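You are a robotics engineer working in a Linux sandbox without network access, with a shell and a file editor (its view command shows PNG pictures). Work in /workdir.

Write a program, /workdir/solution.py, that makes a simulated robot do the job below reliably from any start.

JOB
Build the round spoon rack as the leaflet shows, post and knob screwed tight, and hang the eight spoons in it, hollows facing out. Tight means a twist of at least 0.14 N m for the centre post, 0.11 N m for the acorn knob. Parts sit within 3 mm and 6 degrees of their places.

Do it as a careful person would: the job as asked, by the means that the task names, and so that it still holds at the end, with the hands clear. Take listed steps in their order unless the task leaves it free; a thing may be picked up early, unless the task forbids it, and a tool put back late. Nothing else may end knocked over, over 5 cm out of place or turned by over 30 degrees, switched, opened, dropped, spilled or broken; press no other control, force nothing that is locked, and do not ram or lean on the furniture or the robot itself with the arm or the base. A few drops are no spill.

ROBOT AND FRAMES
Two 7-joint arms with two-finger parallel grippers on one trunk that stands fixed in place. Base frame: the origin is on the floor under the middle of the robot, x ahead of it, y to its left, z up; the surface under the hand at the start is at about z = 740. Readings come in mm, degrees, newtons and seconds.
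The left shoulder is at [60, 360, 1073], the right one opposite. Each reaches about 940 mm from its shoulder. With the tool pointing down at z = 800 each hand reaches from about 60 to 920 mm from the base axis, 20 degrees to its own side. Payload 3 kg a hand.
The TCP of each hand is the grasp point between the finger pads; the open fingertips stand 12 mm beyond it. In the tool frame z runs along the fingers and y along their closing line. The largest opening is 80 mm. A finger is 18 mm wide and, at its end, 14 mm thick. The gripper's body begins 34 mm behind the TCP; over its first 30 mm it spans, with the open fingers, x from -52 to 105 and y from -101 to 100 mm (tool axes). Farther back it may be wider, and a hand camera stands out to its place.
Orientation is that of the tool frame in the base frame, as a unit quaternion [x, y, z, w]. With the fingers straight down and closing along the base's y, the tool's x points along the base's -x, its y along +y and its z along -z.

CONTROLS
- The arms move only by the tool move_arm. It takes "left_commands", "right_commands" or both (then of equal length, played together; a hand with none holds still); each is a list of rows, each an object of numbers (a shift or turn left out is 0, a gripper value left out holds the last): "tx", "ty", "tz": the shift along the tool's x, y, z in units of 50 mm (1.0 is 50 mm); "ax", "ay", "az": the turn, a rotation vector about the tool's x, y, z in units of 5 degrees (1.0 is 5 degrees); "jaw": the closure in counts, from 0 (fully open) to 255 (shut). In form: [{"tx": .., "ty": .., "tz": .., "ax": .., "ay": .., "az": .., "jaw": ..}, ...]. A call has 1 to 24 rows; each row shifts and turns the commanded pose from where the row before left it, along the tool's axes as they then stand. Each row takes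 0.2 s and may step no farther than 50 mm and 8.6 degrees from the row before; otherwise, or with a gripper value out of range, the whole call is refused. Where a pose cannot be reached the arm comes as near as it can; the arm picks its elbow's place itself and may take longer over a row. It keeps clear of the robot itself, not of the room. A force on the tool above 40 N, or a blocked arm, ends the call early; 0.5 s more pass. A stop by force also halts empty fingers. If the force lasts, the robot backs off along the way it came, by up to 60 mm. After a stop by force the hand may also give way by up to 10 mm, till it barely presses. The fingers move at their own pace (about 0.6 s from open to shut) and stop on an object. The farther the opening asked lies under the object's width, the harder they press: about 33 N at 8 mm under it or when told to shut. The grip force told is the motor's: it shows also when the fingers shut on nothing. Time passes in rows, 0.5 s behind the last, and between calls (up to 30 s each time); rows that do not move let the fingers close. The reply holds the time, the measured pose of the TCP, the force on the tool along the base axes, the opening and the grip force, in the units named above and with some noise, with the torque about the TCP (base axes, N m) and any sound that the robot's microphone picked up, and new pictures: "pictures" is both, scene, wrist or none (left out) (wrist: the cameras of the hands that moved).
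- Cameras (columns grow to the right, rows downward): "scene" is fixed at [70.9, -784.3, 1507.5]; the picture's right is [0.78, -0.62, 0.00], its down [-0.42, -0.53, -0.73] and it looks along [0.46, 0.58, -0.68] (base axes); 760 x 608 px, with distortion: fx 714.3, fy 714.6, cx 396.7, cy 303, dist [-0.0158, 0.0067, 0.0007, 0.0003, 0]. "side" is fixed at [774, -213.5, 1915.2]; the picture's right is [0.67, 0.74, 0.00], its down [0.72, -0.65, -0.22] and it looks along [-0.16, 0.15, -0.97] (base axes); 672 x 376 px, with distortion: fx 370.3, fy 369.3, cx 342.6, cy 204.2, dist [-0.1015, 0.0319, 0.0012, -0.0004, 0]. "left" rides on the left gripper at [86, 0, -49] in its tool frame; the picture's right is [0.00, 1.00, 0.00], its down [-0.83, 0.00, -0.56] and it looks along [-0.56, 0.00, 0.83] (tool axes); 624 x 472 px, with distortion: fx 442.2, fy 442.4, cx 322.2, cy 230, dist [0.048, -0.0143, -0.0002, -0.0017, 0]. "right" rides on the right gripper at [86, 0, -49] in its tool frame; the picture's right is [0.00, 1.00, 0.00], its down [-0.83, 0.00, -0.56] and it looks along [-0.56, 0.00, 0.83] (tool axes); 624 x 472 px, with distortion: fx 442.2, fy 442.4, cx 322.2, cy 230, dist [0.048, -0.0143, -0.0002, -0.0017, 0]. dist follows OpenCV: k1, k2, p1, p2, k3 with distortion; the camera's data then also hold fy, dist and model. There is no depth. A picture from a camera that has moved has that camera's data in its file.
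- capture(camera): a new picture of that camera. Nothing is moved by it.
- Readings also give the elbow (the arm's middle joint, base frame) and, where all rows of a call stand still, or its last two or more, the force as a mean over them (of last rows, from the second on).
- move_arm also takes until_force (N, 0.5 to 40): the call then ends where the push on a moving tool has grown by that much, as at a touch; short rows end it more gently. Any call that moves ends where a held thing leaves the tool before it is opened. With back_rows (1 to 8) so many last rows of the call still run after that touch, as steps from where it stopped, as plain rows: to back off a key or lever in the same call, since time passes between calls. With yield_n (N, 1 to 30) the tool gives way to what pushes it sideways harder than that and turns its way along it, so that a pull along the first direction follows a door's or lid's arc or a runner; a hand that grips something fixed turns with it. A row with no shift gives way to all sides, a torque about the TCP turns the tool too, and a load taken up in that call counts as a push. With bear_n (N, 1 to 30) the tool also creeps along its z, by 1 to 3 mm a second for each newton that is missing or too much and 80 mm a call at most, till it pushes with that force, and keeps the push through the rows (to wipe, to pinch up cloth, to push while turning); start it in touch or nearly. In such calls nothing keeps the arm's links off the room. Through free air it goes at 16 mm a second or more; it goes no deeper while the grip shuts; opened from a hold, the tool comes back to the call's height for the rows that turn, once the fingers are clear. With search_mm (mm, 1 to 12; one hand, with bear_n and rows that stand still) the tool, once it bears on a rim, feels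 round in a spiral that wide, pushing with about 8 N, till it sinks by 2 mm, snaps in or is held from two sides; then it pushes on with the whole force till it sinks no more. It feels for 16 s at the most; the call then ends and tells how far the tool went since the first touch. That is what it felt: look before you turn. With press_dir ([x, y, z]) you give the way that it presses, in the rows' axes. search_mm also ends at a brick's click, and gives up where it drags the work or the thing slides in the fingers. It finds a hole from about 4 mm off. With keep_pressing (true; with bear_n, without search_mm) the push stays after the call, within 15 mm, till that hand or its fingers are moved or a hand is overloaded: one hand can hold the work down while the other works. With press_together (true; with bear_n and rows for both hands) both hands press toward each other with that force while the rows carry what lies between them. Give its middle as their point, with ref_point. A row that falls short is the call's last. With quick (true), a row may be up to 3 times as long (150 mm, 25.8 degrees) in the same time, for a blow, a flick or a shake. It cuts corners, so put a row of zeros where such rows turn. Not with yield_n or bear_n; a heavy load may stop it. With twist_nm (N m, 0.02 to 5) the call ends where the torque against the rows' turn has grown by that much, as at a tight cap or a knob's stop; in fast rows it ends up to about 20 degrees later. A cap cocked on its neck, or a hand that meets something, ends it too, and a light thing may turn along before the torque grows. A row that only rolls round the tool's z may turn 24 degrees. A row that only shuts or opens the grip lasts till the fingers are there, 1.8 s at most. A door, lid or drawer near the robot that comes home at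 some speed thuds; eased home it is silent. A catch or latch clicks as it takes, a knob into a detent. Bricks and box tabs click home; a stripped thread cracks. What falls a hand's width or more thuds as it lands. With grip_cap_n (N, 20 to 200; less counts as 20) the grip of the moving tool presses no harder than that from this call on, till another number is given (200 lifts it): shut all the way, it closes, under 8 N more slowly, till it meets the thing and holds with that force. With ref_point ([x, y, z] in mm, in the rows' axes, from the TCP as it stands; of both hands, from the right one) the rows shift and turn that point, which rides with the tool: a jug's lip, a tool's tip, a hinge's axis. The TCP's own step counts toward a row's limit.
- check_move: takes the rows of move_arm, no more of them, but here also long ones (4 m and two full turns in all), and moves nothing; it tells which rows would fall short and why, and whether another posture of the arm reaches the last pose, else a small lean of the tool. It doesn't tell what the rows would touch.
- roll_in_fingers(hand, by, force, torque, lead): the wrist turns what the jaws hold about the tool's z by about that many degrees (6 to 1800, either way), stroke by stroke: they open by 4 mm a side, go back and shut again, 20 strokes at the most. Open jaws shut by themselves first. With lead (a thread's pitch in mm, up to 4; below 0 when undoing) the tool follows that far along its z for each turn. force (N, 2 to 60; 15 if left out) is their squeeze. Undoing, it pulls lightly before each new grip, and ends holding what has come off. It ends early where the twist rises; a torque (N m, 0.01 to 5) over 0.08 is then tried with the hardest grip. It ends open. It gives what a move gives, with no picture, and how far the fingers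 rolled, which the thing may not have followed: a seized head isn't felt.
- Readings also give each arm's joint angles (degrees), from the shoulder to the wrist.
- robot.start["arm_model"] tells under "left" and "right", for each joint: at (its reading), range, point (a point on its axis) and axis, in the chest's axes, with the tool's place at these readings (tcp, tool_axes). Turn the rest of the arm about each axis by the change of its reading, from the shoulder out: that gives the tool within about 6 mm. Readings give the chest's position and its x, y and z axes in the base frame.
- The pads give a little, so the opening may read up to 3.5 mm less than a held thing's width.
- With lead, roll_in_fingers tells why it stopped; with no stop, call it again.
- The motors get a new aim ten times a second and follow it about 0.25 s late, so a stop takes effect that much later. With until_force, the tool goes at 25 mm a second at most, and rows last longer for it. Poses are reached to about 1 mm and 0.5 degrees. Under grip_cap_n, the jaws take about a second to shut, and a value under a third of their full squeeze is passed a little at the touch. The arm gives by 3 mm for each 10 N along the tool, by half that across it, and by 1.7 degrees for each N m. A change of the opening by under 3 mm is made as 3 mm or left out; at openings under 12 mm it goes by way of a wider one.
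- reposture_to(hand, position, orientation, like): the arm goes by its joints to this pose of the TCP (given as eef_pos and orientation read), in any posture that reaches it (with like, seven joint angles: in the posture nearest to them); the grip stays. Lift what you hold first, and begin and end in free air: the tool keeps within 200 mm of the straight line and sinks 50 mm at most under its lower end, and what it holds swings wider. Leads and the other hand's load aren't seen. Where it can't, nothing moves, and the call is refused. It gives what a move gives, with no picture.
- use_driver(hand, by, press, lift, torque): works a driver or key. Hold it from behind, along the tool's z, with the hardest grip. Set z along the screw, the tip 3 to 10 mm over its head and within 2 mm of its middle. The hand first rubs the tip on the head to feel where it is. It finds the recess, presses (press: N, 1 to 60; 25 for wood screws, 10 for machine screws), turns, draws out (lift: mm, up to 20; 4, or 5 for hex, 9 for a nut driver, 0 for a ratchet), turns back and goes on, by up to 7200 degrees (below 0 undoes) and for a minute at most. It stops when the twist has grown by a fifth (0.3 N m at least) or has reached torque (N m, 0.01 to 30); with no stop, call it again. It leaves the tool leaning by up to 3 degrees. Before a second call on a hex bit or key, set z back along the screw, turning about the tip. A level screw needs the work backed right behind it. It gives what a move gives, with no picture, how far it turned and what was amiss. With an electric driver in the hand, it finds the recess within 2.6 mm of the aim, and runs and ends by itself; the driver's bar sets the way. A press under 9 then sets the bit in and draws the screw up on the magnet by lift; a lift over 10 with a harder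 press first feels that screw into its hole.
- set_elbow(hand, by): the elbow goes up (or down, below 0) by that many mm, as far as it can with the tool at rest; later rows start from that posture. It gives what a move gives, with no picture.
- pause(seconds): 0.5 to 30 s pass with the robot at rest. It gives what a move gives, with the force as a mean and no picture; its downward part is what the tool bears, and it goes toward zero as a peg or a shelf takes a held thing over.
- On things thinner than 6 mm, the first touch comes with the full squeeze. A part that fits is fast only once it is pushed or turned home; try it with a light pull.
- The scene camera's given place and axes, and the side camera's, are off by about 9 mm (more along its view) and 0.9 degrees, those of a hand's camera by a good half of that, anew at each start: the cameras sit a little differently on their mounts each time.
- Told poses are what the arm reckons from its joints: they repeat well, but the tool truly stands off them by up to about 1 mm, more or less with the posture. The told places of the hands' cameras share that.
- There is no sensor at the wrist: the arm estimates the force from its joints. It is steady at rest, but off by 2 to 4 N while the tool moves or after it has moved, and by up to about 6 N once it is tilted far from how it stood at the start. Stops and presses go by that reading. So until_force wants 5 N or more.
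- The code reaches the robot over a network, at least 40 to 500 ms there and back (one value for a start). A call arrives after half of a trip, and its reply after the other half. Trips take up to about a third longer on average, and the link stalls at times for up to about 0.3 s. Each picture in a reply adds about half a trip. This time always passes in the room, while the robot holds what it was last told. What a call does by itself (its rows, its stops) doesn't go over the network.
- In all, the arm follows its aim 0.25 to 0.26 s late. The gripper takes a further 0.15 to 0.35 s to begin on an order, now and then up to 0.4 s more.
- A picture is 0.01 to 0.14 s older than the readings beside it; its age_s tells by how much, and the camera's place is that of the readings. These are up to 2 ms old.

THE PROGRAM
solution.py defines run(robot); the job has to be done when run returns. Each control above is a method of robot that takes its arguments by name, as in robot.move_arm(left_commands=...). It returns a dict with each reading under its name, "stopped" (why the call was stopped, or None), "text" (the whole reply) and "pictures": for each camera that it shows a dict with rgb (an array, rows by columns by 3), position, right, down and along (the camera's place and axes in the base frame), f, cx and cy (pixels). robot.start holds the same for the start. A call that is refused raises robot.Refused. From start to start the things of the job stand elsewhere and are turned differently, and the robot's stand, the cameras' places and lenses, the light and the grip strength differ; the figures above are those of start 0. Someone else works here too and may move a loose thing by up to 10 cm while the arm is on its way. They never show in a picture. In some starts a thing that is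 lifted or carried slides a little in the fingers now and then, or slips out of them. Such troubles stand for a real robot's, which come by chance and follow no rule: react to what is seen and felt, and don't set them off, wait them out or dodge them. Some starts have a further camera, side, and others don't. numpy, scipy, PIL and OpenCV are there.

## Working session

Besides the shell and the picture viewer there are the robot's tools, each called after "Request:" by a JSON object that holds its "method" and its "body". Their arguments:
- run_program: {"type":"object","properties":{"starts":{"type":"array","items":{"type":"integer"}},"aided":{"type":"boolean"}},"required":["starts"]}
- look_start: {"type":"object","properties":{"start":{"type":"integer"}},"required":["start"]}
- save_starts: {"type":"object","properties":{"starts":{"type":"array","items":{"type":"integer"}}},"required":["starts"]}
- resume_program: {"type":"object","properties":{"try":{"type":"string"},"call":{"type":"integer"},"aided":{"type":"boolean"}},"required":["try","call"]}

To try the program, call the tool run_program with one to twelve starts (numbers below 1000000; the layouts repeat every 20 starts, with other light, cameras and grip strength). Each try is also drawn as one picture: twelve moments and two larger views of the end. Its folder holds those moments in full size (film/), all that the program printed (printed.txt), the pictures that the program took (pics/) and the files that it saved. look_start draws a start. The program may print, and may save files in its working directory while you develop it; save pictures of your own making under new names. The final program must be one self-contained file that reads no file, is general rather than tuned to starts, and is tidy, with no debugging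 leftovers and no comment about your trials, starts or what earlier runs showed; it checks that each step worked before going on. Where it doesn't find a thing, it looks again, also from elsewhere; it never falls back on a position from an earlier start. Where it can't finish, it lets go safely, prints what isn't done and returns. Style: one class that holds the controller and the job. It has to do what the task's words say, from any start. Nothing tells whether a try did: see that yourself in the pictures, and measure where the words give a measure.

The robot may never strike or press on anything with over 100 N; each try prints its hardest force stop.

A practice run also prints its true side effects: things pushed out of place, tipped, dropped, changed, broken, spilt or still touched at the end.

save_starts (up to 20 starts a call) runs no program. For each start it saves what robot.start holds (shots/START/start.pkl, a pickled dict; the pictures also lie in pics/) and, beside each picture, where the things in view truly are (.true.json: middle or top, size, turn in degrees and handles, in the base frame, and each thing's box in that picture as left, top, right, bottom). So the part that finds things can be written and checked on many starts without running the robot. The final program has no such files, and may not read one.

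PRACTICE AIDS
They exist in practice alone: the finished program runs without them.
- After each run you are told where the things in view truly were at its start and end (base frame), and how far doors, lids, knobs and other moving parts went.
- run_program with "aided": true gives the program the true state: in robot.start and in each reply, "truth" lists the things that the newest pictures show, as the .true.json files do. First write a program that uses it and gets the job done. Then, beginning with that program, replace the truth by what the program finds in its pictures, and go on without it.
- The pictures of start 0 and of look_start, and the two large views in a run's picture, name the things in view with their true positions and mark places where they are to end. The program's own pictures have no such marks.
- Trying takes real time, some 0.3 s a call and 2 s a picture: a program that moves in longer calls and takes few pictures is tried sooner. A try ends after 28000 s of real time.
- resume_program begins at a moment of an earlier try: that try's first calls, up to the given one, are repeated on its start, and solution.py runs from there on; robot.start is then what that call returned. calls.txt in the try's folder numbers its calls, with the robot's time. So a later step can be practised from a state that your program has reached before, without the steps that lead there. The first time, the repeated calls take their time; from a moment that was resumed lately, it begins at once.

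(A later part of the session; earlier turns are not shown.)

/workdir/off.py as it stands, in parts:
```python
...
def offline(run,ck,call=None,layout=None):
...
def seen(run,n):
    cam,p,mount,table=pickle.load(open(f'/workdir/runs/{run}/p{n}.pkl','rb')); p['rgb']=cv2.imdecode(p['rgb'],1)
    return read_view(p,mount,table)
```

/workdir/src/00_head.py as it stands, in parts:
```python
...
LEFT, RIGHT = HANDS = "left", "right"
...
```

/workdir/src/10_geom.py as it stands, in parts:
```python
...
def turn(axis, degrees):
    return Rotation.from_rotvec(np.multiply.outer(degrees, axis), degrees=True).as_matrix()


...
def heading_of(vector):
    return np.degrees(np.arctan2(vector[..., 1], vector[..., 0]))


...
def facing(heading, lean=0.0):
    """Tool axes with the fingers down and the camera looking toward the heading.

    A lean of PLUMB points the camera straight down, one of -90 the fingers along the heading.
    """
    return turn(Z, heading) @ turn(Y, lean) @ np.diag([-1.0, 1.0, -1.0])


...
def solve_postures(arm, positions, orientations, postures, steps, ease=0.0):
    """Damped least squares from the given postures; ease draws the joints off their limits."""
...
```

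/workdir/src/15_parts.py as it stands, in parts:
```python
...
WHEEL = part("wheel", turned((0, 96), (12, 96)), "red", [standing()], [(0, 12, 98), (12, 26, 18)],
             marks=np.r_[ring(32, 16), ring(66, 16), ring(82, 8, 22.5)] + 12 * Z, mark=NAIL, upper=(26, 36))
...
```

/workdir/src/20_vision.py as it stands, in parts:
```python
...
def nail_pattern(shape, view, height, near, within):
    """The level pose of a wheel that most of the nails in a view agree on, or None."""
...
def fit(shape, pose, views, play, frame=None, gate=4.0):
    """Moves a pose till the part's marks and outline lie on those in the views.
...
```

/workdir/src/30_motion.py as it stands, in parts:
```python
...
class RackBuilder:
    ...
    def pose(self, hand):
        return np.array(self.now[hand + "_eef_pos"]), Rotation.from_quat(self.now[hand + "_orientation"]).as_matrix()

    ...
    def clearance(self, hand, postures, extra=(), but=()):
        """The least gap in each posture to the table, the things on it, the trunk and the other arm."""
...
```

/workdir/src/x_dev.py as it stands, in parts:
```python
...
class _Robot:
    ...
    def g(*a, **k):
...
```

Request:
{"method": "resume_program", "body": {"try": "027_start0", "call": 129}}

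```text
start 0: the program ran to its end; ended at 370 s after 99 calls; force stops 0; side effects: none; picture: runs/029_start0/film.png
truly, at the start (base frame, mm): spoon rack foot middle [692.0, -95.0, 819.0], turned 74.0 degrees; large spoon wheel middle [703.0, -312.0, 753.0], turned -96.0 degrees; small crown wheel middle [563.0, -565.0, 751.0], turned 16.0 degrees; boxwood spindle middle [498.0, -210.0, 784.0], turned -99.0 degrees; boxwood spindle middle [491.0, -252.0, 784.0], turned -99.0 degrees; boxwood spindle middle [484.0, -293.0, 784.0], turned -99.0 degrees; boxwood spindle middle [478.0, -335.0, 784.0], turned -99.0 degrees; boxwood spindle middle [541.0, -218.0, 784.0], turned -99.0 degrees; boxwood spindle middle [535.0, -259.0, 784.0], turned -99.0 degrees; boxwood spindle middle [528.0, -300.0, 784.0], turned -99.0 degrees; boxwood spindle middle [521.0, -342.0, 784.0], turned -99.0 degrees; boxwood spoon middle [529.0, 280.0, 756.0], turned -81.0 degrees; boxwood spoon middle [538.0, 223.0, 756.0], turned -81.0 degrees; boxwood spoon middle [547.0, 165.0, 756.0], turned -81.0 degrees; boxwood spoon middle [555.0, 108.0, 756.0], turned -81.0 degrees; boxwood spoon middle [853.0, 296.0, 756.0], turned -127.0 degrees
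truly, at the end (base frame, mm): spoon rack foot middle [694.0, -92.0, 819.0], turned 48.0 degrees; large spoon wheel middle [694.0, -92.0, 878.0], turned -122.0 degrees; small crown wheel middle [563.0, -565.0, 751.0], turned 16.0 degrees; boxwood spindle middle [509.0, -269.0, 784.0], turned -121.0 degrees; boxwood spindle middle [488.0, -305.0, 784.0], turned -121.0 degrees; boxwood spindle middle [466.0, -341.0, 784.0], turned -121.0 degrees; boxwood spindle middle [445.0, -377.0, 784.0], turned -121.0 degrees; boxwood spindle middle [547.0, -291.0, 784.0], turned -121.0 degrees; boxwood spindle middle [525.0, -327.0, 784.0], turned -121.0 degrees; boxwood spindle middle [504.0, -363.0, 784.0], turned -121.0 degrees; boxwood spindle middle [482.0, -400.0, 784.0], turned -134.0 degrees; boxwood spoon middle [529.0, 280.0, 756.0], turned -81.0 degrees; boxwood spoon middle [538.0, 223.0, 756.0], turned -81.0 degrees; boxwood spoon middle [547.0, 165.0, 756.0], turned -81.0 degrees; boxwood spoon middle [555.0, 108.0, 756.0], turned -81.0 degrees; boxwood spoon middle [853.0, 296.0, 756.0], turned -127.0 degrees
the spindle is not where it was
Not done: set the spindles
Not done: press the crown on
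Not done: start the knob
Not done: tighten the knob
Not done: hang the spoons
Not done: turn the rack back
```

```bash
cd /workdir && cat runs/029_start0/log.txt | sed -E 's/ t[0-9.]+ / /; s/\{.until_force.: ([0-9]+)\}/u\1/' | cut -c1-150 | grep -v "repo" | grep "^ *[0-9]" | head -150
```

```text
 129 > search spindle right anywhere=True
 149  > take_stock (view133,view135,view137,view139,view143,view145,view147,view149)
 149 (([491.6, -252.2, 746.0],<x0.0 z[0.0, 0.0, 57.3]>),([477.4, -335.4, 746.0],<x0.0 z[0.0, 0.0, 57.3]>),([484.7, -294.2, 746.0],<x0.0 z[0.0, 0.0, 57
 149 > do_job 3
 149  > attempt <lambda>
 149   > start_thread post
 149    > upend post
 149    > fetch post
 149     > grasp right post ([573.4, -406.7, 740.0],<x0.0 z[0.0, 0.0, 57.3]>) ((1.67,<x30.0 z[0.0, 0.0, -57.3]>),(1.33,<x60.0 z[0.0, 0.0, -57.3]>),(1.
 150      . move r [463.3, -520.3, 1141.1] F[0.0, 2.0, -1.4] Tz0.09 w45.6 q[-7, -1, -10, 107, -10, 106, -16]   
 153      . move r [573.7, -408.2, 837.0] F[-1.8, 2.2, 1.2] Tz0.09 w45.6 q[-5, 18, -1, 134, 0, 28, -5]   
 153      > home_in right [0.0, 0.0, 0.0] [573.6, -408.0, 783.0] <x180.0 z[0.0, 0.0, -57.3]> (14,6,0)
 154       . move r [573.7, -408.0, 797.5] F[-1.8, 2.1, 1.8] Tz0.07 w45.6 q[-5, 24, 0, 133, 0, 23, -5] u14  
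 155       . move r [573.6, -408.0, 789.2] F[-1.0, 3.2, 2.8] Tz0.12 w45.6 q[-5, 25, 0, 133, 0, 22, -5] u14  
 156       . move r [573.6, -407.5, 783.3] F[-1.5, 2.5, 2.4] Tz0.25 w45.6 q[-5, 26, 0, 133, 0, 21, -5] u14  
 156      < home_in = [573.6, -408.5, 783.0]
 156      > close_on right post ([573.6, -408.0, 740.0],<x0.0 z[0.0, 0.0, 57.3]>) 43 28
 157       . move r [573.5, -407.5, 783.4] F[-1.7, 2.0, 2.3] Tz0.28 w25.8 q[-5, 26, 0, 133, 0, 21, -6]   
 158      . move r [573.5, -407.5, 783.4] F[-1.7, 2.1, 2.3] Tz0.27 w45.8 q[-5, 26, 0, 133, 0, 21, -6]   
 159      . move r [573.6, -407.3, 783.5] F[-0.8, 2.0, -0.8] Tz-0.02 w45.8 q[-24, 28, 17, 132, -21, 22, -81]   
 159      > close_on right post ([573.6, -407.5, 740.0],<x-0.0 z[0.0, 0.0, 57.3]>) 43 28
 160       . move r [573.7, -407.7, 783.6] F[-2.1, 0.5, -0.7] Tz0.03 w25.8 q[-24, 28, 16, 132, -21, 22, -80]   
 161      . move r [573.2, -408.1, 812.9] F[-0.8, 1.8, 0.5] Tz0.26 w25.8 q[-26, 23, 19, 133, -18, 26, -83]   
 162      . move r [572.7, -408.4, 847.6] F[-0.2, 1.4, -2.6] Tz0.13 w25.8 q[-29, 18, 22, 134, -14, 30, -85]   
 162    > wind_back (([692.0, -94.7, 934.6],<x0.2 z[0.2, 0.0, -57.3]>),([692.0, -94.6, 934.6],<x15.2 z[0.2, 0.0, -57.3]>),([691.9, -94.6, 934.6],<x30.
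 164    < wind_back = 0
 164    > check_rack
 165    < check_rack = view165
 165    > home_in right [-0.3, -0.0, 43.6] [692.8, -94.4, 899.0] <x0.1 z[0.2, 0.0, -57.3]> (14,9,5)
 166     . move r [692.9, -94.1, 956.4] F[-2.8, 1.8, 0.5] Tz0.27 w25.8 q[3, 33, 24, 92, -15, 58, -149] u14  
 167     . move r [693.6, -94.8, 951.7] F[-2.0, 0.8, -0.2] Tz0.21 w25.8 q[3, 33, 24, 92, -15, 57, -149] u14  
 168     . move r [692.8, -94.8, 948.0] F[-1.6, 1.4, 0.4] Tz0.05 w25.8 q[3, 33, 24, 93, -15, 57, -149] u14  
 168    < home_in = [692.8, -94.6, 942.6]
 168    > lower right [692.8, -94.6, 939.6] 6
 169     . move r [692.3, -95.0, 942.6] F[-3.3, 1.9, 1.0] Tz0.04 w25.8 q[3, 34, 24, 93, -15, 56, -148] u6 STOP stopped in row 3 (right hand): the forc
 170     . move r [692.3, -95.0, 942.6] F[-2.5, 1.5, 0.6] Tz0.08 w25.8 q[3, 34, 24, 93, -15, 56, -148] u6 STOP stopped in row 2 (right hand): the forc
 171     . move r [692.4, -94.8, 942.7] F[-4.4, -0.1, 1.8] Tz0.07 w25.8 q[3, 34, 24, 93, -15, 56, -148]   
 171    < lower = 3.10
 172    . move r [692.5, -94.8, 942.7] F[-6.0, -1.0, 7.2] Tz0.09 w25.8 q[3, 34, 24, 93, -15, 56, -148]   
 173    . move r [692.9, -92.2, 941.2] F[-5.0, 2.5, 6.1] Tz0.13 w25.8 q[39, 33, -20, 93, 13, 56, 95]   
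 173    top 0.10 1.50
 174    . move r [692.9, -92.2, 941.2] F[-3.4, 4.8, 1.6] Tz0.14 w25.8 q[39, 33, -20, 93, 13, 56, 95]   
 174    > let_go right 45
 175     . move r [693.2, -93.9, 939.8] F[-4.7, 2.9, 0.4] Tz0.12 w39.8 q[39, 33, -20, 93, 13, 56, 95]   
 176     . move r [692.8, -93.7, 985.0] F[-1.4, 0.0, -0.1] Tz0.16 w39.8 q[40, 30, -20, 91, 12, 61, 96]   
 176  < attempt = True
 176  > attempt <lambda>
 176   > tighten post
 176    > grip_screw post afresh=True
 177     . move r [693.0, -93.6, 985.5] F[-0.8, 0.9, 0.1] Tz0.12 w42.9 q[40, 30, -20, 91, 12, 61, 96]   
 177     > wind_back (([692.8, -94.4, 940.6],<x0.0 z[0.0, 0.0, -57.3]>),([692.8, -94.4, 940.6],<x15.0 z[0.0, 0.0, -57.3]>),([692.8, -94.4, 940.6],<x30
 179     < wind_back = 0
 179     > check_rack
 180     < check_rack = view180
 181     . move r [693.3, -91.8, 940.7] F[-1.4, 2.1, -0.3] Tz0.21 w42.9 q[7, 33, 19, 92, -12, 57, -150]   
 182     . move r [694.0, -92.6, 940.8] F[-3.1, 0.3, 0.9] Tz0.09 w25.4 q[7, 33, 19, 92, -12, 56, -150]   
 183    . move r [695.0, -92.8, 939.4] F[0.1, 4.1, 1.9] Tz0.19 w25.3 q[40, 34, -21, 92, 14, 56, 75]   
 184    . move r [693.3, -91.8, 938.8] F[-1.9, 1.9, -1.4] Tz0.19 w40.3 q[40, 34, -21, 93, 14, 56, 75]   
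 185    . move r [692.9, -92.4, 938.5] F[-1.7, 1.5, 1.0] Tz0.07 w40.3 q[7, 34, 19, 92, -12, 56, -150]   
 185    > grip_screw post
 186     . move r [693.5, -91.8, 938.6] F[-2.3, 1.3, 0.8] Tz0.1 w40.3 q[7, 34, 19, 92, -12, 56, -150]   
 187     . move r [693.8, -92.4, 938.5] F[-2.3, -0.5, 0.7] Tz0.17 w25.4 q[7, 34, 19, 92, -12, 56, -150]   
 188    . move r [693.8, -91.7, 936.8] F[-2.8, 1.8, -0.7] Tz0.13 w25.4 q[40, 34, -20, 92, 14, 56, 75]   
 189    . move r [693.8, -91.7, 936.8] F[-1.8, 2.0, -0.8] Tz0.14 w40.5 q[40, 34, -20, 92, 14, 56, 75]   
 190    . move r [693.7, -91.6, 936.5] F[-3.6, 2.6, 1.9] Tz-0.04 w40.5 q[6, 34, 21, 93, -14, 56, -150]   
 190    > grip_screw post
 191     . move r [693.5, -91.7, 936.4] F[-3.2, 2.9, 1.2] Tz0.03 w40.5 q[6, 34, 21, 93, -14, 56, -149]   
 192     . move r [693.4, -90.9, 936.4] F[-4.4, 4.8, 1.3] Tz0.13 w25.4 q[6, 34, 20, 92, -14, 56, -149]   
 193    . move r [693.7, -91.5, 935.0] F[-1.2, 4.1, 0.4] Tz0.16 w25.4 q[40, 34, -21, 93, 14, 56, 75]   
 194    . move r [693.7, -91.9, 934.8] F[-1.5, 3.2, -0.2] Tz0.19 w40.5 q[40, 34, -21, 93, 14, 56, 75]   
 195    . move r [693.6, -91.7, 934.4] F[-1.6, 2.4, 1.4] Tz0.05 w40.5 q[6, 34, 20, 93, -14, 56, -150]   
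 195    > grip_screw post
 196     . move r [693.8, -92.2, 934.7] F[-0.7, 2.2, 1.2] Tz0.02 w40.5 q[6, 34, 20, 93, -13, 56, -150]   
 197     . move r [693.8, -92.1, 934.7] F[-1.1, 2.5, 1.2] Tz0.03 w25.4 q[6, 34, 20, 93, -13, 56, -150]   
 198    . move r [693.7, -92.2, 933.3] F[1.8, 0.3, 2.3] Tz0.13 w25.4 q[41, 34, -22, 93, 14, 56, 75]   
 199    . move r [693.3, -92.0, 932.4] F[-1.3, 2.9, 0.4] Tz0.18 w40.5 q[41, 34, -22, 93, 14, 56, 74]   
 200    . move r [693.1, -91.5, 933.0] F[-1.5, 1.4, -1.6] Tz0.08 w40.5 q[6, 34, 20, 93, -14, 55, -149]   
 200    > grip_screw post
 201     . move r [693.4, -92.0, 932.7] F[-0.8, 1.8, -0.9] Tz0.11 w40.5 q[6, 34, 20, 93, -14, 55, -149]   
 202     . move r [693.5, -92.3, 933.0] F[-0.1, 0.5, -1.4] Tz0.08 w25.4 q[6, 34, 20, 93, -14, 55, -149]   
 203    . move r [694.0, -92.1, 931.6] F[2.7, 1.1, 3.7] Tz0.21 w25.4 q[30, 33, -9, 93, 6, 55, 10]   
 204    . move r [693.2, -92.0, 930.7] F[0.0, 2.8, 1.2] Tz0.12 w40.5 q[30, 33, -9, 93, 6, 54, 9]   
 205    . move r [693.4, -92.7, 931.0] F[-2.0, -0.7, 0.5] Tz0.09 w40.5 q[6, 34, 20, 93, -14, 55, -150]   
 205    > grip_screw post
 206     . move r [693.4, -92.3, 931.3] F[-1.7, -0.7, 0.3] Tz0.01 w40.5 q[6, 34, 20, 93, -14, 56, -149]   
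 207     . move r [693.5, -92.2, 931.4] F[-2.4, -0.3, 1.4] Tz0.0 w25.8 q[6, 34, 20, 92, -14, 56, -150]   
 209    . move r [693.5, -92.2, 931.3] F[-1.8, 0.9, 1.1] Tz0.05 w25.8 q[8, 34, 18, 93, -12, 55, -135]   
 210    twist 22.48 26.29
 211    . move r [693.6, -92.2, 931.3] F[-6.3, -1.2, 13.5] Tz0.06 w25.8 q[8, 34, 18, 93, -12, 55, -135]   
 212    . move r [693.8, -92.1, 931.2] F[-4.9, 0.9, 12.6] Tz0.16 w25.8 q[10, 34, 15, 93, -10, 55, -121]   
 213    twist -0.01 26.28
 214    . move r [693.9, -92.1, 931.1] F[-4.9, 0.9, 12.4] Tz0.04 w25.8 q[12, 33, 13, 93, -9, 55, -107]   
 215    twist 0.02 26.30
 216    . move r [693.9, -92.0, 931.0] F[-3.9, 2.5, 11.2] Tz0.15 w25.8 q[14, 33, 10, 93, -7, 55, -93]   
 217    twist -0.00 26.29
 218    . move r [693.9, -92.1, 931.1] F[-1.8, 3.3, 5.9] Tz0.13 w25.8 q[14, 33, 10, 93, -7, 55, -93]   
 219    . move r [693.9, -92.1, 931.0] F[-0.8, 4.0, 1.3] Tz0.02 w41.8 q[14, 33, 10, 93, -7, 55, -93]   
 220    . move r [694.0, -92.7, 988.0] F[-2.4, 3.1, 0.4] Tz0.1 w41.8 q[14, 29, 11, 90, -6, 61, -93]   
 220  < attempt = True
 220  > attempt mount_spindle
 220   > mount_spindle
 220    > fetch spindle
 220     > grasp right spindle ([477.4, -335.4, 746.0],<x0.0 z[0.0, 0.0, 57.3]>) ((1.67,<x30.0 z[0.0, 0.0, -57.3]>),(1.33,<x60.0 z[0.0, 0.0, -57.3]>),
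 221      . move r [693.9, -92.4, 987.5] F[-1.5, 4.0, 0.7] Tz0.13 w23.7 q[14, 29, 11, 90, -6, 61, -93]   
 225      . move r [477.1, -335.3, 937.2] F[-2.1, 2.0, 0.2] Tz0.02 w23.7 q[8, -10, -4, 152, -1, 37, 4]   
 225      > search spindle right [477.4, -335.4, 784.0]
 227     ! grasp Trouble the spindle is not where it was
 227    ! fetch Trouble the spindle is not where it was
 227   ! mount_spindle Trouble the spindle is not where it was
 227   > back_off
 227  < attempt = False
```

```bash
cd /workdir && cat > t.py <<'E'
exec(open('tools.py').read()); exec(open('off.py').read())
R='029_start0'
b=offline(R,149); print([np.round(p[0][:2]).tolist() for p in b.loose['spindle']])
for n in (165,180,208,210,213,217):
    v=seen(R,n); g=nail_pattern(WHEEL,v,865,b.rack[0],15)
    print(n,[(round(heading_of(m.pose[1][:,0])%45,1),m.marks,m.pose[0][:2]) for h in (0,22.5) for m in [fit(WHEEL,(g[0],g[1]@turn(Z,h)),[v],[3,3,.3,0,0,2])]])
b.loose['post']=[]
q=np.array([[-5,26,0,133,0,21,-5.]])
for s in range(0,91,15):
    q,_=solve_postures(b.arm[RIGHT],np.array([[573.6,-408,783]]),facing(s)[None],q,12); print(s,b.clearance(RIGHT,q),end=' ')
E
python3 t.py; sed -n '/^ 15[0-3]/p' runs/029_start0/log.txt | cut -c1-170; ls runs/029_start0/film
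```

```text
[[492.0, -252.0], [477.0, -335.0], [485.0, -294.0], [498.0, -211.0], [542.0, -218.0], [535.0, -260.0], [460.0, 206.0], [453.0, 265.0]]
165 [(np.float64(38.9), np.int64(33), array([692.83, -94.37])), (np.float64(16.4), np.int64(30), array([692.83, -94.36]))]
180 [(np.float64(36.1), np.int64(31), array([693.74, -91.79])), (np.float64(13.6), np.int64(26), array([693.74, -91.79]))]
208 [(np.float64(12.7), np.int64(24), array([695.04, -91.62])), (np.float64(35.2), np.int64(24), array([695.04, -91.61]))]
210 [(np.float64(12.7), np.int64(25), array([694.79, -91.8 ])), (np.float64(35.3), np.int64(24), array([694.8 , -91.82]))]
213 [(np.float64(12.8), np.int64(26), array([694.48, -91.98])), (np.float64(35.2), np.int64(23), array([694.48, -91.98]))]
217 [(np.float64(12.7), np.int64(26), array([694.64, -91.93])), (np.float64(35.2), np.int64(25), array([694.64, -91.92]))]
0 [48.14] 15 [44.84] 30 [29.24] 45 [15.92] 60 [15.48] 75 [28.24] 90 [47.36]  150      . move r [463.3, -520.3, 1141.1] F[0.0, 2.0, -1.4] Tz0.09 w45.6 q[-7, -1, -10, 107, -10, 106, -16] t236.8   
 151      . repo r [573.1, -406.4, 867.1] F[-1.4, 1.7, 2.1] Tz0.1 w45.6 q[-4, 14, -1, 134, 0, 32, -5] t239.6   
 153      . move r [573.7, -408.2, 837.0] F[-1.8, 2.2, 1.2] Tz0.09 w45.6 q[-5, 18, -1, 134, 0, 28, -5] t240.8   
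 153      > home_in right [0.0, 0.0, 0.0] [573.6, -408.0, 783.0] <x180.0 z[0.0, 0.0, -57.3]> (14,6,0)
00_201s.png
01_213s.png
02_226s.png
03_240s.png
04_252s.png
05_266s.png
06_300s.png
07_316s.png
08_333s.png
09_351s.png
10_370s.png
11_370s.png
```

```bash
cd /workdir && ls && wc -l src/*.py && cat mk.sh && cat src/00_head.py src/10_geom.py src/15_parts.py
```

```text
__pycache__
ba0.py
lib1.py
lib2.py
mk.sh
montage.py
off.py
old
pics
pk.py
rect.py
runs
shots
solution.py
src
start0
t.py
tools.py
v
   24 src/00_head.py
  149 src/10_geom.py
   92 src/15_parts.py
  319 src/20_vision.py
  259 src/30_motion.py
  166 src/40_look.py
  217 src/50_hands.py
  295 src/60_job.py
    8 src/x1.py
   27 src/x2.py
    4 src/x3.py
   23 src/x_common.py
   68 src/x_dev.py
   17 src/x_survey.py
 1668 total
#!/bin/sh
cd /workdir/src; cat [0-9]*.py "$@" > ../solution.py; cd ..; python3 -m py_compile solution.py
"""Builds the round spoon rack with two arms and hangs its eight spoons."""
from itertools import product
from types import SimpleNamespace as Record

import cv2
import numpy as np
from scipy import ndimage
from scipy.spatial import cKDTree
from scipy.spatial.distance import cdist
from scipy.spatial.transform import Rotation

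# Lengths are in mm, angles in degrees, forces in N. A pose is a pair: position, matrix of axes.
X, Y, Z = np.eye(3)
LEFT, RIGHT = HANDS = "left", "right"
OTHER = {LEFT: RIGHT, RIGHT: LEFT}
TABLE = 740.0
WORKSPACE, EXTENT = np.array([580.0, -100.0, TABLE]), (380, 680)

# The hand camera in the tool frame, and the lean of the tool at which it looks straight down.
LENS = np.array([86.0, 0.0, -49.0])
PLUMB = 34.2
STIFFNESS = 1.7
JOINT_COST = np.array([3, 3, 2, 2, 1, 1, 0.5])
LOAD_PLAY = [2, 0.7, 1.5, 1, 3, 2]


# ---------------------------------------------------------------- geometry and the arms

def turn(axis, degrees):
    return Rotation.from_rotvec(np.multiply.outer(degrees, axis), degrees=True).as_matrix()


def unit(vector):
    return vector / np.linalg.norm(vector, axis=-1, keepdims=True)


def length(vector):
    return np.linalg.norm(vector, axis=-1)


def toward(heading):
    return turn(Z, heading)[..., 0]


def heading_of(vector):
    return np.degrees(np.arctan2(vector[..., 1], vector[..., 0]))


def wrapped(angle, period=360.0):
    return (angle + period / 2) % period - period / 2


def ring(radius, count, first=0.0):
    return radius * toward(first + np.arange(count) * 360.0 / count)


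def placed(points, pose):
    return points @ pose[1].T + pose[0]


def chained(frame, pose):
    return placed(pose[0], frame), frame[1] @ pose[1]


def relative(frame, pose):
    return (pose[0] - frame[0]) @ frame[1], frame[1].T @ pose[1]


def tilt_of(axes):
    return np.degrees(np.arccos(np.clip(axes[2, 2], -1, 1)))


def facing(heading, lean=0.0):
    """Tool axes with the fingers down and the camera looking toward the heading.

    A lean of PLUMB points the camera straight down, one of -90 the fingers along the heading.
    """
    return turn(Z, heading) @ turn(Y, lean) @ np.diag([-1.0, 1.0, -1.0])


def viewpoint(target, distance, heading, lean):
    """The tool pose at which the hand camera has the target in the middle of its picture."""
    axes = facing(heading, lean)
    return target - axes @ (LENS + distance * turn(Y, -PLUMB) @ Z), axes


def read_arm(start, hand):
    """The arm's joints in the base frame, with balls (link, centre, radius) that cover it."""
    model = start["arm_model"][hand]
    chest, frame = np.array(start["chest position"]), np.array(start["chest axes"])
    point, axis = np.array(model["point"]) @ frame + chest, unit(np.array(model["axis"]) @ frame)
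    tcp = np.array(model["tcp"]) @ frame + chest
    tool = Rotation.from_matrix((np.array(model["tool_axes"]) @ frame).T).as_matrix()
    fore = axis[4] * np.sign(axis[4] @ (point[4] - point[3]))
    balls = [(2, point[1] + share * (point[2] - point[1]), 70) for share in (0.5, 0.75, 1)]
    balls += [(4, point[4] - back * fore, 62) for back in (384, 320, 260, 200)]
    for side in (-1, 1):
        balls.append((2, point[3] + side * 45 * axis[3], 65))
        balls += [(4, point[4] - back * fore + side * out * axis[5], radius)
                  for back, out, radius in ((150, 45, 55), (80, 72, 50), (0, 72, 58))]
    balls.append((5, point[4], 55))
    balls += [(5, tcp - back * tool[:, 2], 50) for back in (190, 240)]
    across = np.linspace(-82, 82, 9)
    hand_balls = [(0, y, -55, 22) for y in across] + [(x, y, -78, 22) for x in (-10, 10) for y in across]
    hand_balls += [(0, 0, -130, 48), (0, -62, -128, 32), (0, 62, -128, 32), (-36, 0, -58, 22), (-36, 0, -80, 22),
                   (93, 0, -59, 21), (68, 0, -80, 12), (46, 0, -97, 12)]
    balls += [(6, tcp + tool @ ball[:3], ball[3]) for ball in hand_balls]
    link, centre, radius = map(np.array, zip(*balls))
    low, high = np.array(model["range"]).T
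    return Record(at=np.array(model["at"]), low=low, high=high, point=point, axis=axis, tcp=tcp, tool=tool,
                  link=link, centre=centre, radius=radius)


def link_moves(arm, postures):
    """How each of the seven links is turned and shifted in each posture, against the model."""
    axes, shift, moves = np.eye(3), np.zeros(3), []
    for joint in range(7):
        step = turn(arm.axis[joint], postures[:, joint] - arm.at[joint])
        shift = shift + (axes @ (arm.point[joint] - step @ arm.point[joint])[..., None])[..., 0]
        axes = axes @ step
        moves.append((axes, shift))
    return (np.stack(part, 1) for part in zip(*moves))


def tool_poses(arm, postures):
    axes, shift = link_moves(arm, postures)
    return axes[:, 6] @ arm.tcp + shift[:, 6], axes[:, 6] @ arm.tool


def body_balls(arm, postures, extra=()):
    """Centres (posture, ball, xyz) and radii of the arm's balls and of more in the tool frame."""
    extra = np.reshape(extra, (-1, 4))
    link = np.r_[arm.link, np.full(len(extra), 6)]
    centre = np.r_[arm.centre, arm.tcp + extra[:, :3] @ arm.tool.T]
    axes, shift = link_moves(arm, postures)
    return (axes[:, link] @ centre[..., None])[..., 0] + shift[:, link], np.r_[arm.radius, extra[:, 3]]


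def solve_postures(arm, positions, orientations, postures, steps, ease=0.0):
    """Damped least squares from the given postures; ease draws the joints off their limits."""
    middle, half = (arm.low + arm.high) / 2, (arm.high - arm.low) / 2
    for step in range(steps + 1):
        axes, shift = link_moves(arm, postures)
        tcp = axes[:, 6] @ arm.tcp + shift[:, 6]
        twist = Rotation.from_matrix(orientations @ (axes[:, 6] @ arm.tool).swapaxes(1, 2)).as_rotvec()
        error = np.c_[(positions - tcp) / 300, twist]
        if step == steps:
            return postures, 300 * length(error)
        joints = (axes @ arm.axis[..., None])[..., 0]
        levers = tcp[:, None] - (axes @ arm.point[..., None])[..., 0] - shift
        gain = np.concatenate([np.cross(joints, levers) / 300, joints], 2)
        inverse = gain @ np.linalg.inv(gain.swapaxes(1, 2) @ gain + 1e-3 * np.eye(6))
        change = inverse @ error[..., None]
        if ease and step < steps - 6:
            used = (postures - middle) / half
            wish = -ease * (3 * used ** 7 + 0.15 * used * [1, 0, 1, 0, 1, 0, 0])[..., None]
            change += wish - inverse @ (gain.swapaxes(1, 2) @ wish)
        change *= np.minimum(1, 0.4 / (np.abs(change).max(1, keepdims=True) + 1e-9))
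        postures = np.clip(postures + np.degrees(change[..., 0]), arm.low, arm.high)


def box(centre, half, axes=np.eye(3), rounding=0.0):
    return Record(centre=np.array(centre, float), half=np.array(half, float), axes=axes, rounding=rounding)


def drum(place, radius, bottom, top):
    return box([place[0], place[1], (bottom + top) / 2], [0, 0, (top - bottom) / 2], rounding=radius)


def distance_to(solid, points):
    beyond = np.abs((points - solid.centre) @ solid.axes) - solid.half
    around = length(np.maximum(beyond[..., :2], 0)) - solid.rounding
    return np.hypot(np.maximum(around, 0), np.maximum(beyond[..., 2], 0))


# ---------------------------------------------------------------- the parts, each with z along its axis

def turned(*profile):
    """Convex pieces of a turned part from (height, radius) pairs."""
    rings = [ring(radius, 48 if radius > 20 else 24) + height * Z for height, radius in profile]
    return [np.r_[low, high] for low, high in zip(rings, rings[1:])]


def brick(xs, ys, zs):
    return np.array(list(product(xs, ys, zs)), float)


def standing(headings=(0,)):
    return [(TABLE, turn(Z, heading)) for heading in headings]


def lying(height, step, dip=0.0, roll=0.0):
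    return [(TABLE + height, turn(Z, heading) @ turn(Y, 90 + dip) @ turn(Z, roll)) for heading in range(0, 360, step)]


def part(name, pieces, shade, rests, bulk=(), count=1, marks=(), mark=None, upper=None, lower=None, step=1):
    """A kind of part.

    rests are the ways in which it may lie on the table, and bulk the cylinders (from, to, radius) that
    cover it. marks are small spots of another hue; mark gives the way the hue differs and their radius.
    upper and lower tell where (place on its axis, width) it is held when upright and when lying.
    It fits its place again after each turn by step.
    """
    points = np.concatenate(pieces)
    spread = length(points[:, :2])
    return Record(name=name, pieces=pieces, shade=shade, rests=rests, bulk=bulk, count=count,
                  marks=np.reshape(marks, (-1, 3)), mark=mark, upper=upper, lower=lower, step=step,
                  middle=np.average(points, 0, spread ** 2), radius=spread.max(), height=points[:, 2].max())


TRAY = TABLE + 17.5
NAIL, DIAMOND = (-1, 2.2), (1, 2.1)
HALF_SPINDLE = [(0, 2.5), (1.5, 3.5), (10, 3.5), (10, 6.5), (13, 6.5), (17, 4.8), (28, 6.2), (33, 5), (36, 6.5)]
BOWL = np.concatenate([ring(1, 32) @ np.array([[0, 18, 0], [0, 0, 27.5], [0, 0, 0]]) * size + [depth, 0, 128.5]
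                       for depth, size in ((3, 1), (0, 0.96), (-4, 0.78), (-7, 0.4))])

FOOT = part("foot", turned((0, 65), (8, 65), (14, 50), (26, 21), (36, 11), (68, 17.5), (98, 10), (111, 9), (120, 22),
                           (125, 22), (125, 3.9), (157, 3.9), (159, 2.7)),
            "solid", [standing()], [(0, 30, 65), (30, 159, 22)])
WHEEL = part("wheel", turned((0, 96), (12, 96)), "red", [standing()], [(0, 12, 98), (12, 26, 18)],
             marks=np.r_[ring(32, 16), ring(66, 16), ring(82, 8, 22.5)] + 12 * Z, mark=NAIL, upper=(26, 36))
CROWN = part("crown", turned((0, 61), (10, 61)), "red", [standing()], [(0, 10, 63), (10, 22, 18)],
             marks=ring(32, 16) + 10 * Z, mark=NAIL, upper=(23.8, 36), step=45)
POST = part("post", turned((0, 14), (10, 14), (15, 10.8), (21, 13), (27, 10.8), (32, 14), (42, 14),
                           (42, 3.7), (69, 3.7), (72, 2.2)),
            "wood", [lying(14, 10), standing()], [(0, 72, 14)], upper=(43, 28), lower=(6, 28))
KNOB = part("knob", turned((0, 14), (14, 14), (17.5, 8.5), (23, 11.3), (27, 12), (31, 10.3), (40, 2)),
            "wood", [lying(16, 15, dip=8), standing()], [(0, 40, 14)], upper=(16, 28), lower=(3, 28))
SPINDLE = part("spindle", turned(*HALF_SPINDLE, *[(76 - z, r) for z, r in HALF_SPINDLE[::-1]]),
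               "pale", [lying(6.5, 6)[:30]], [(0, 76, 6.5)], 8, upper=(66, 13), lower=(18, 13))
# A spoon's origin is the end of its handle, and its hollow faces along x.
SPOON = part("spoon", [brick((-2.7, 2.7), (-5.4, 5.4), (0.8, 102)), brick((-4.2, 4.2), (-8.8, 8.8), (92, 97)), BOWL],
             "pale", [lying(TRAY - TABLE, 5, roll=180)], [(0, 100, 7), (105, 156, 18)], 8,
             [(3, 0, z) for z in (26, 38, 50, 62)], DIAMOND, upper=(133.5, 36), lower=(70, 11), step=360)
BLOCK = part("block", [brick((-82, 82), (-40, 40), (0, 16))], "wood", [standing(range(0, 180, 6))], [(0, 16, 45)])
LEAFLET_EDGE = part("leaflet", [brick((0, 40), (-213, 213), (0, 1))], "solid", [standing(range(-40, 41, 3))])

KINDS = WHEEL, CROWN, FOOT, BLOCK, SPOON, POST, KNOB, SPINDLE

BLOCK_HOLES = brick((-63, -21, 21, 63), (-22, 22), (6,))
WHEEL_HEIGHT, STUD_LENGTH = 125.0, 34.0
TENON, HANDLE, THREAD, PITCH = 10.0, 92.0, 8.0, 2.0
FULL_RUN, FIRST_STROKE, TWIST = 360 * THREAD / PITCH, 260.0, 15.0
# Where the parts belong, in the frame of the wheel on its foot.
SEATS = {"foot": [(-WHEEL_HEIGHT * Z, np.eye(3))], "wheel": [(0 * Z, np.eye(3))], "post": [(26 * Z, np.eye(3))],
         "crown": [(68 * Z, np.eye(3))], "knob": [(90 * Z, np.eye(3))],
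         "spindle": [(spoke + (12 - TENON) * Z, np.eye(3)) for spoke in ring(50, 8, 22.5)],
         "spoon": [(spoke + (12 - HANDLE) * Z, turn(Z, heading_of(spoke))) for spoke in ring(82, 8)]}
# The spots around a measured place at which a part is tried, in turn.
TRIALS = np.r_[np.zeros((2, 3)), ring(1.3, 2), ring(1.3, 2, 90), ring(2.0, 4, 45)]


def solids_of(shape, pose):
    return [box(placed((low + high) / 2 * Z, pose), [45 * (shape is BLOCK), 0, (high - low) / 2], pose[1], radius)
            for low, high, radius in shape.bulk]


def balls_of(shape, pose):
    return [(*placed(spoke + z * Z, pose), min(radius, 18)) for low, high, radius in shape.bulk
            for z in np.linspace(low + 6, high - 6, 1 + int((high - low) / 18))
            for spoke in (ring(radius - 18, 16) if radius > 18 else np.zeros((1, 3)))]


def is_upright(pose):
    return pose[1][2, 2] > 0.8
```

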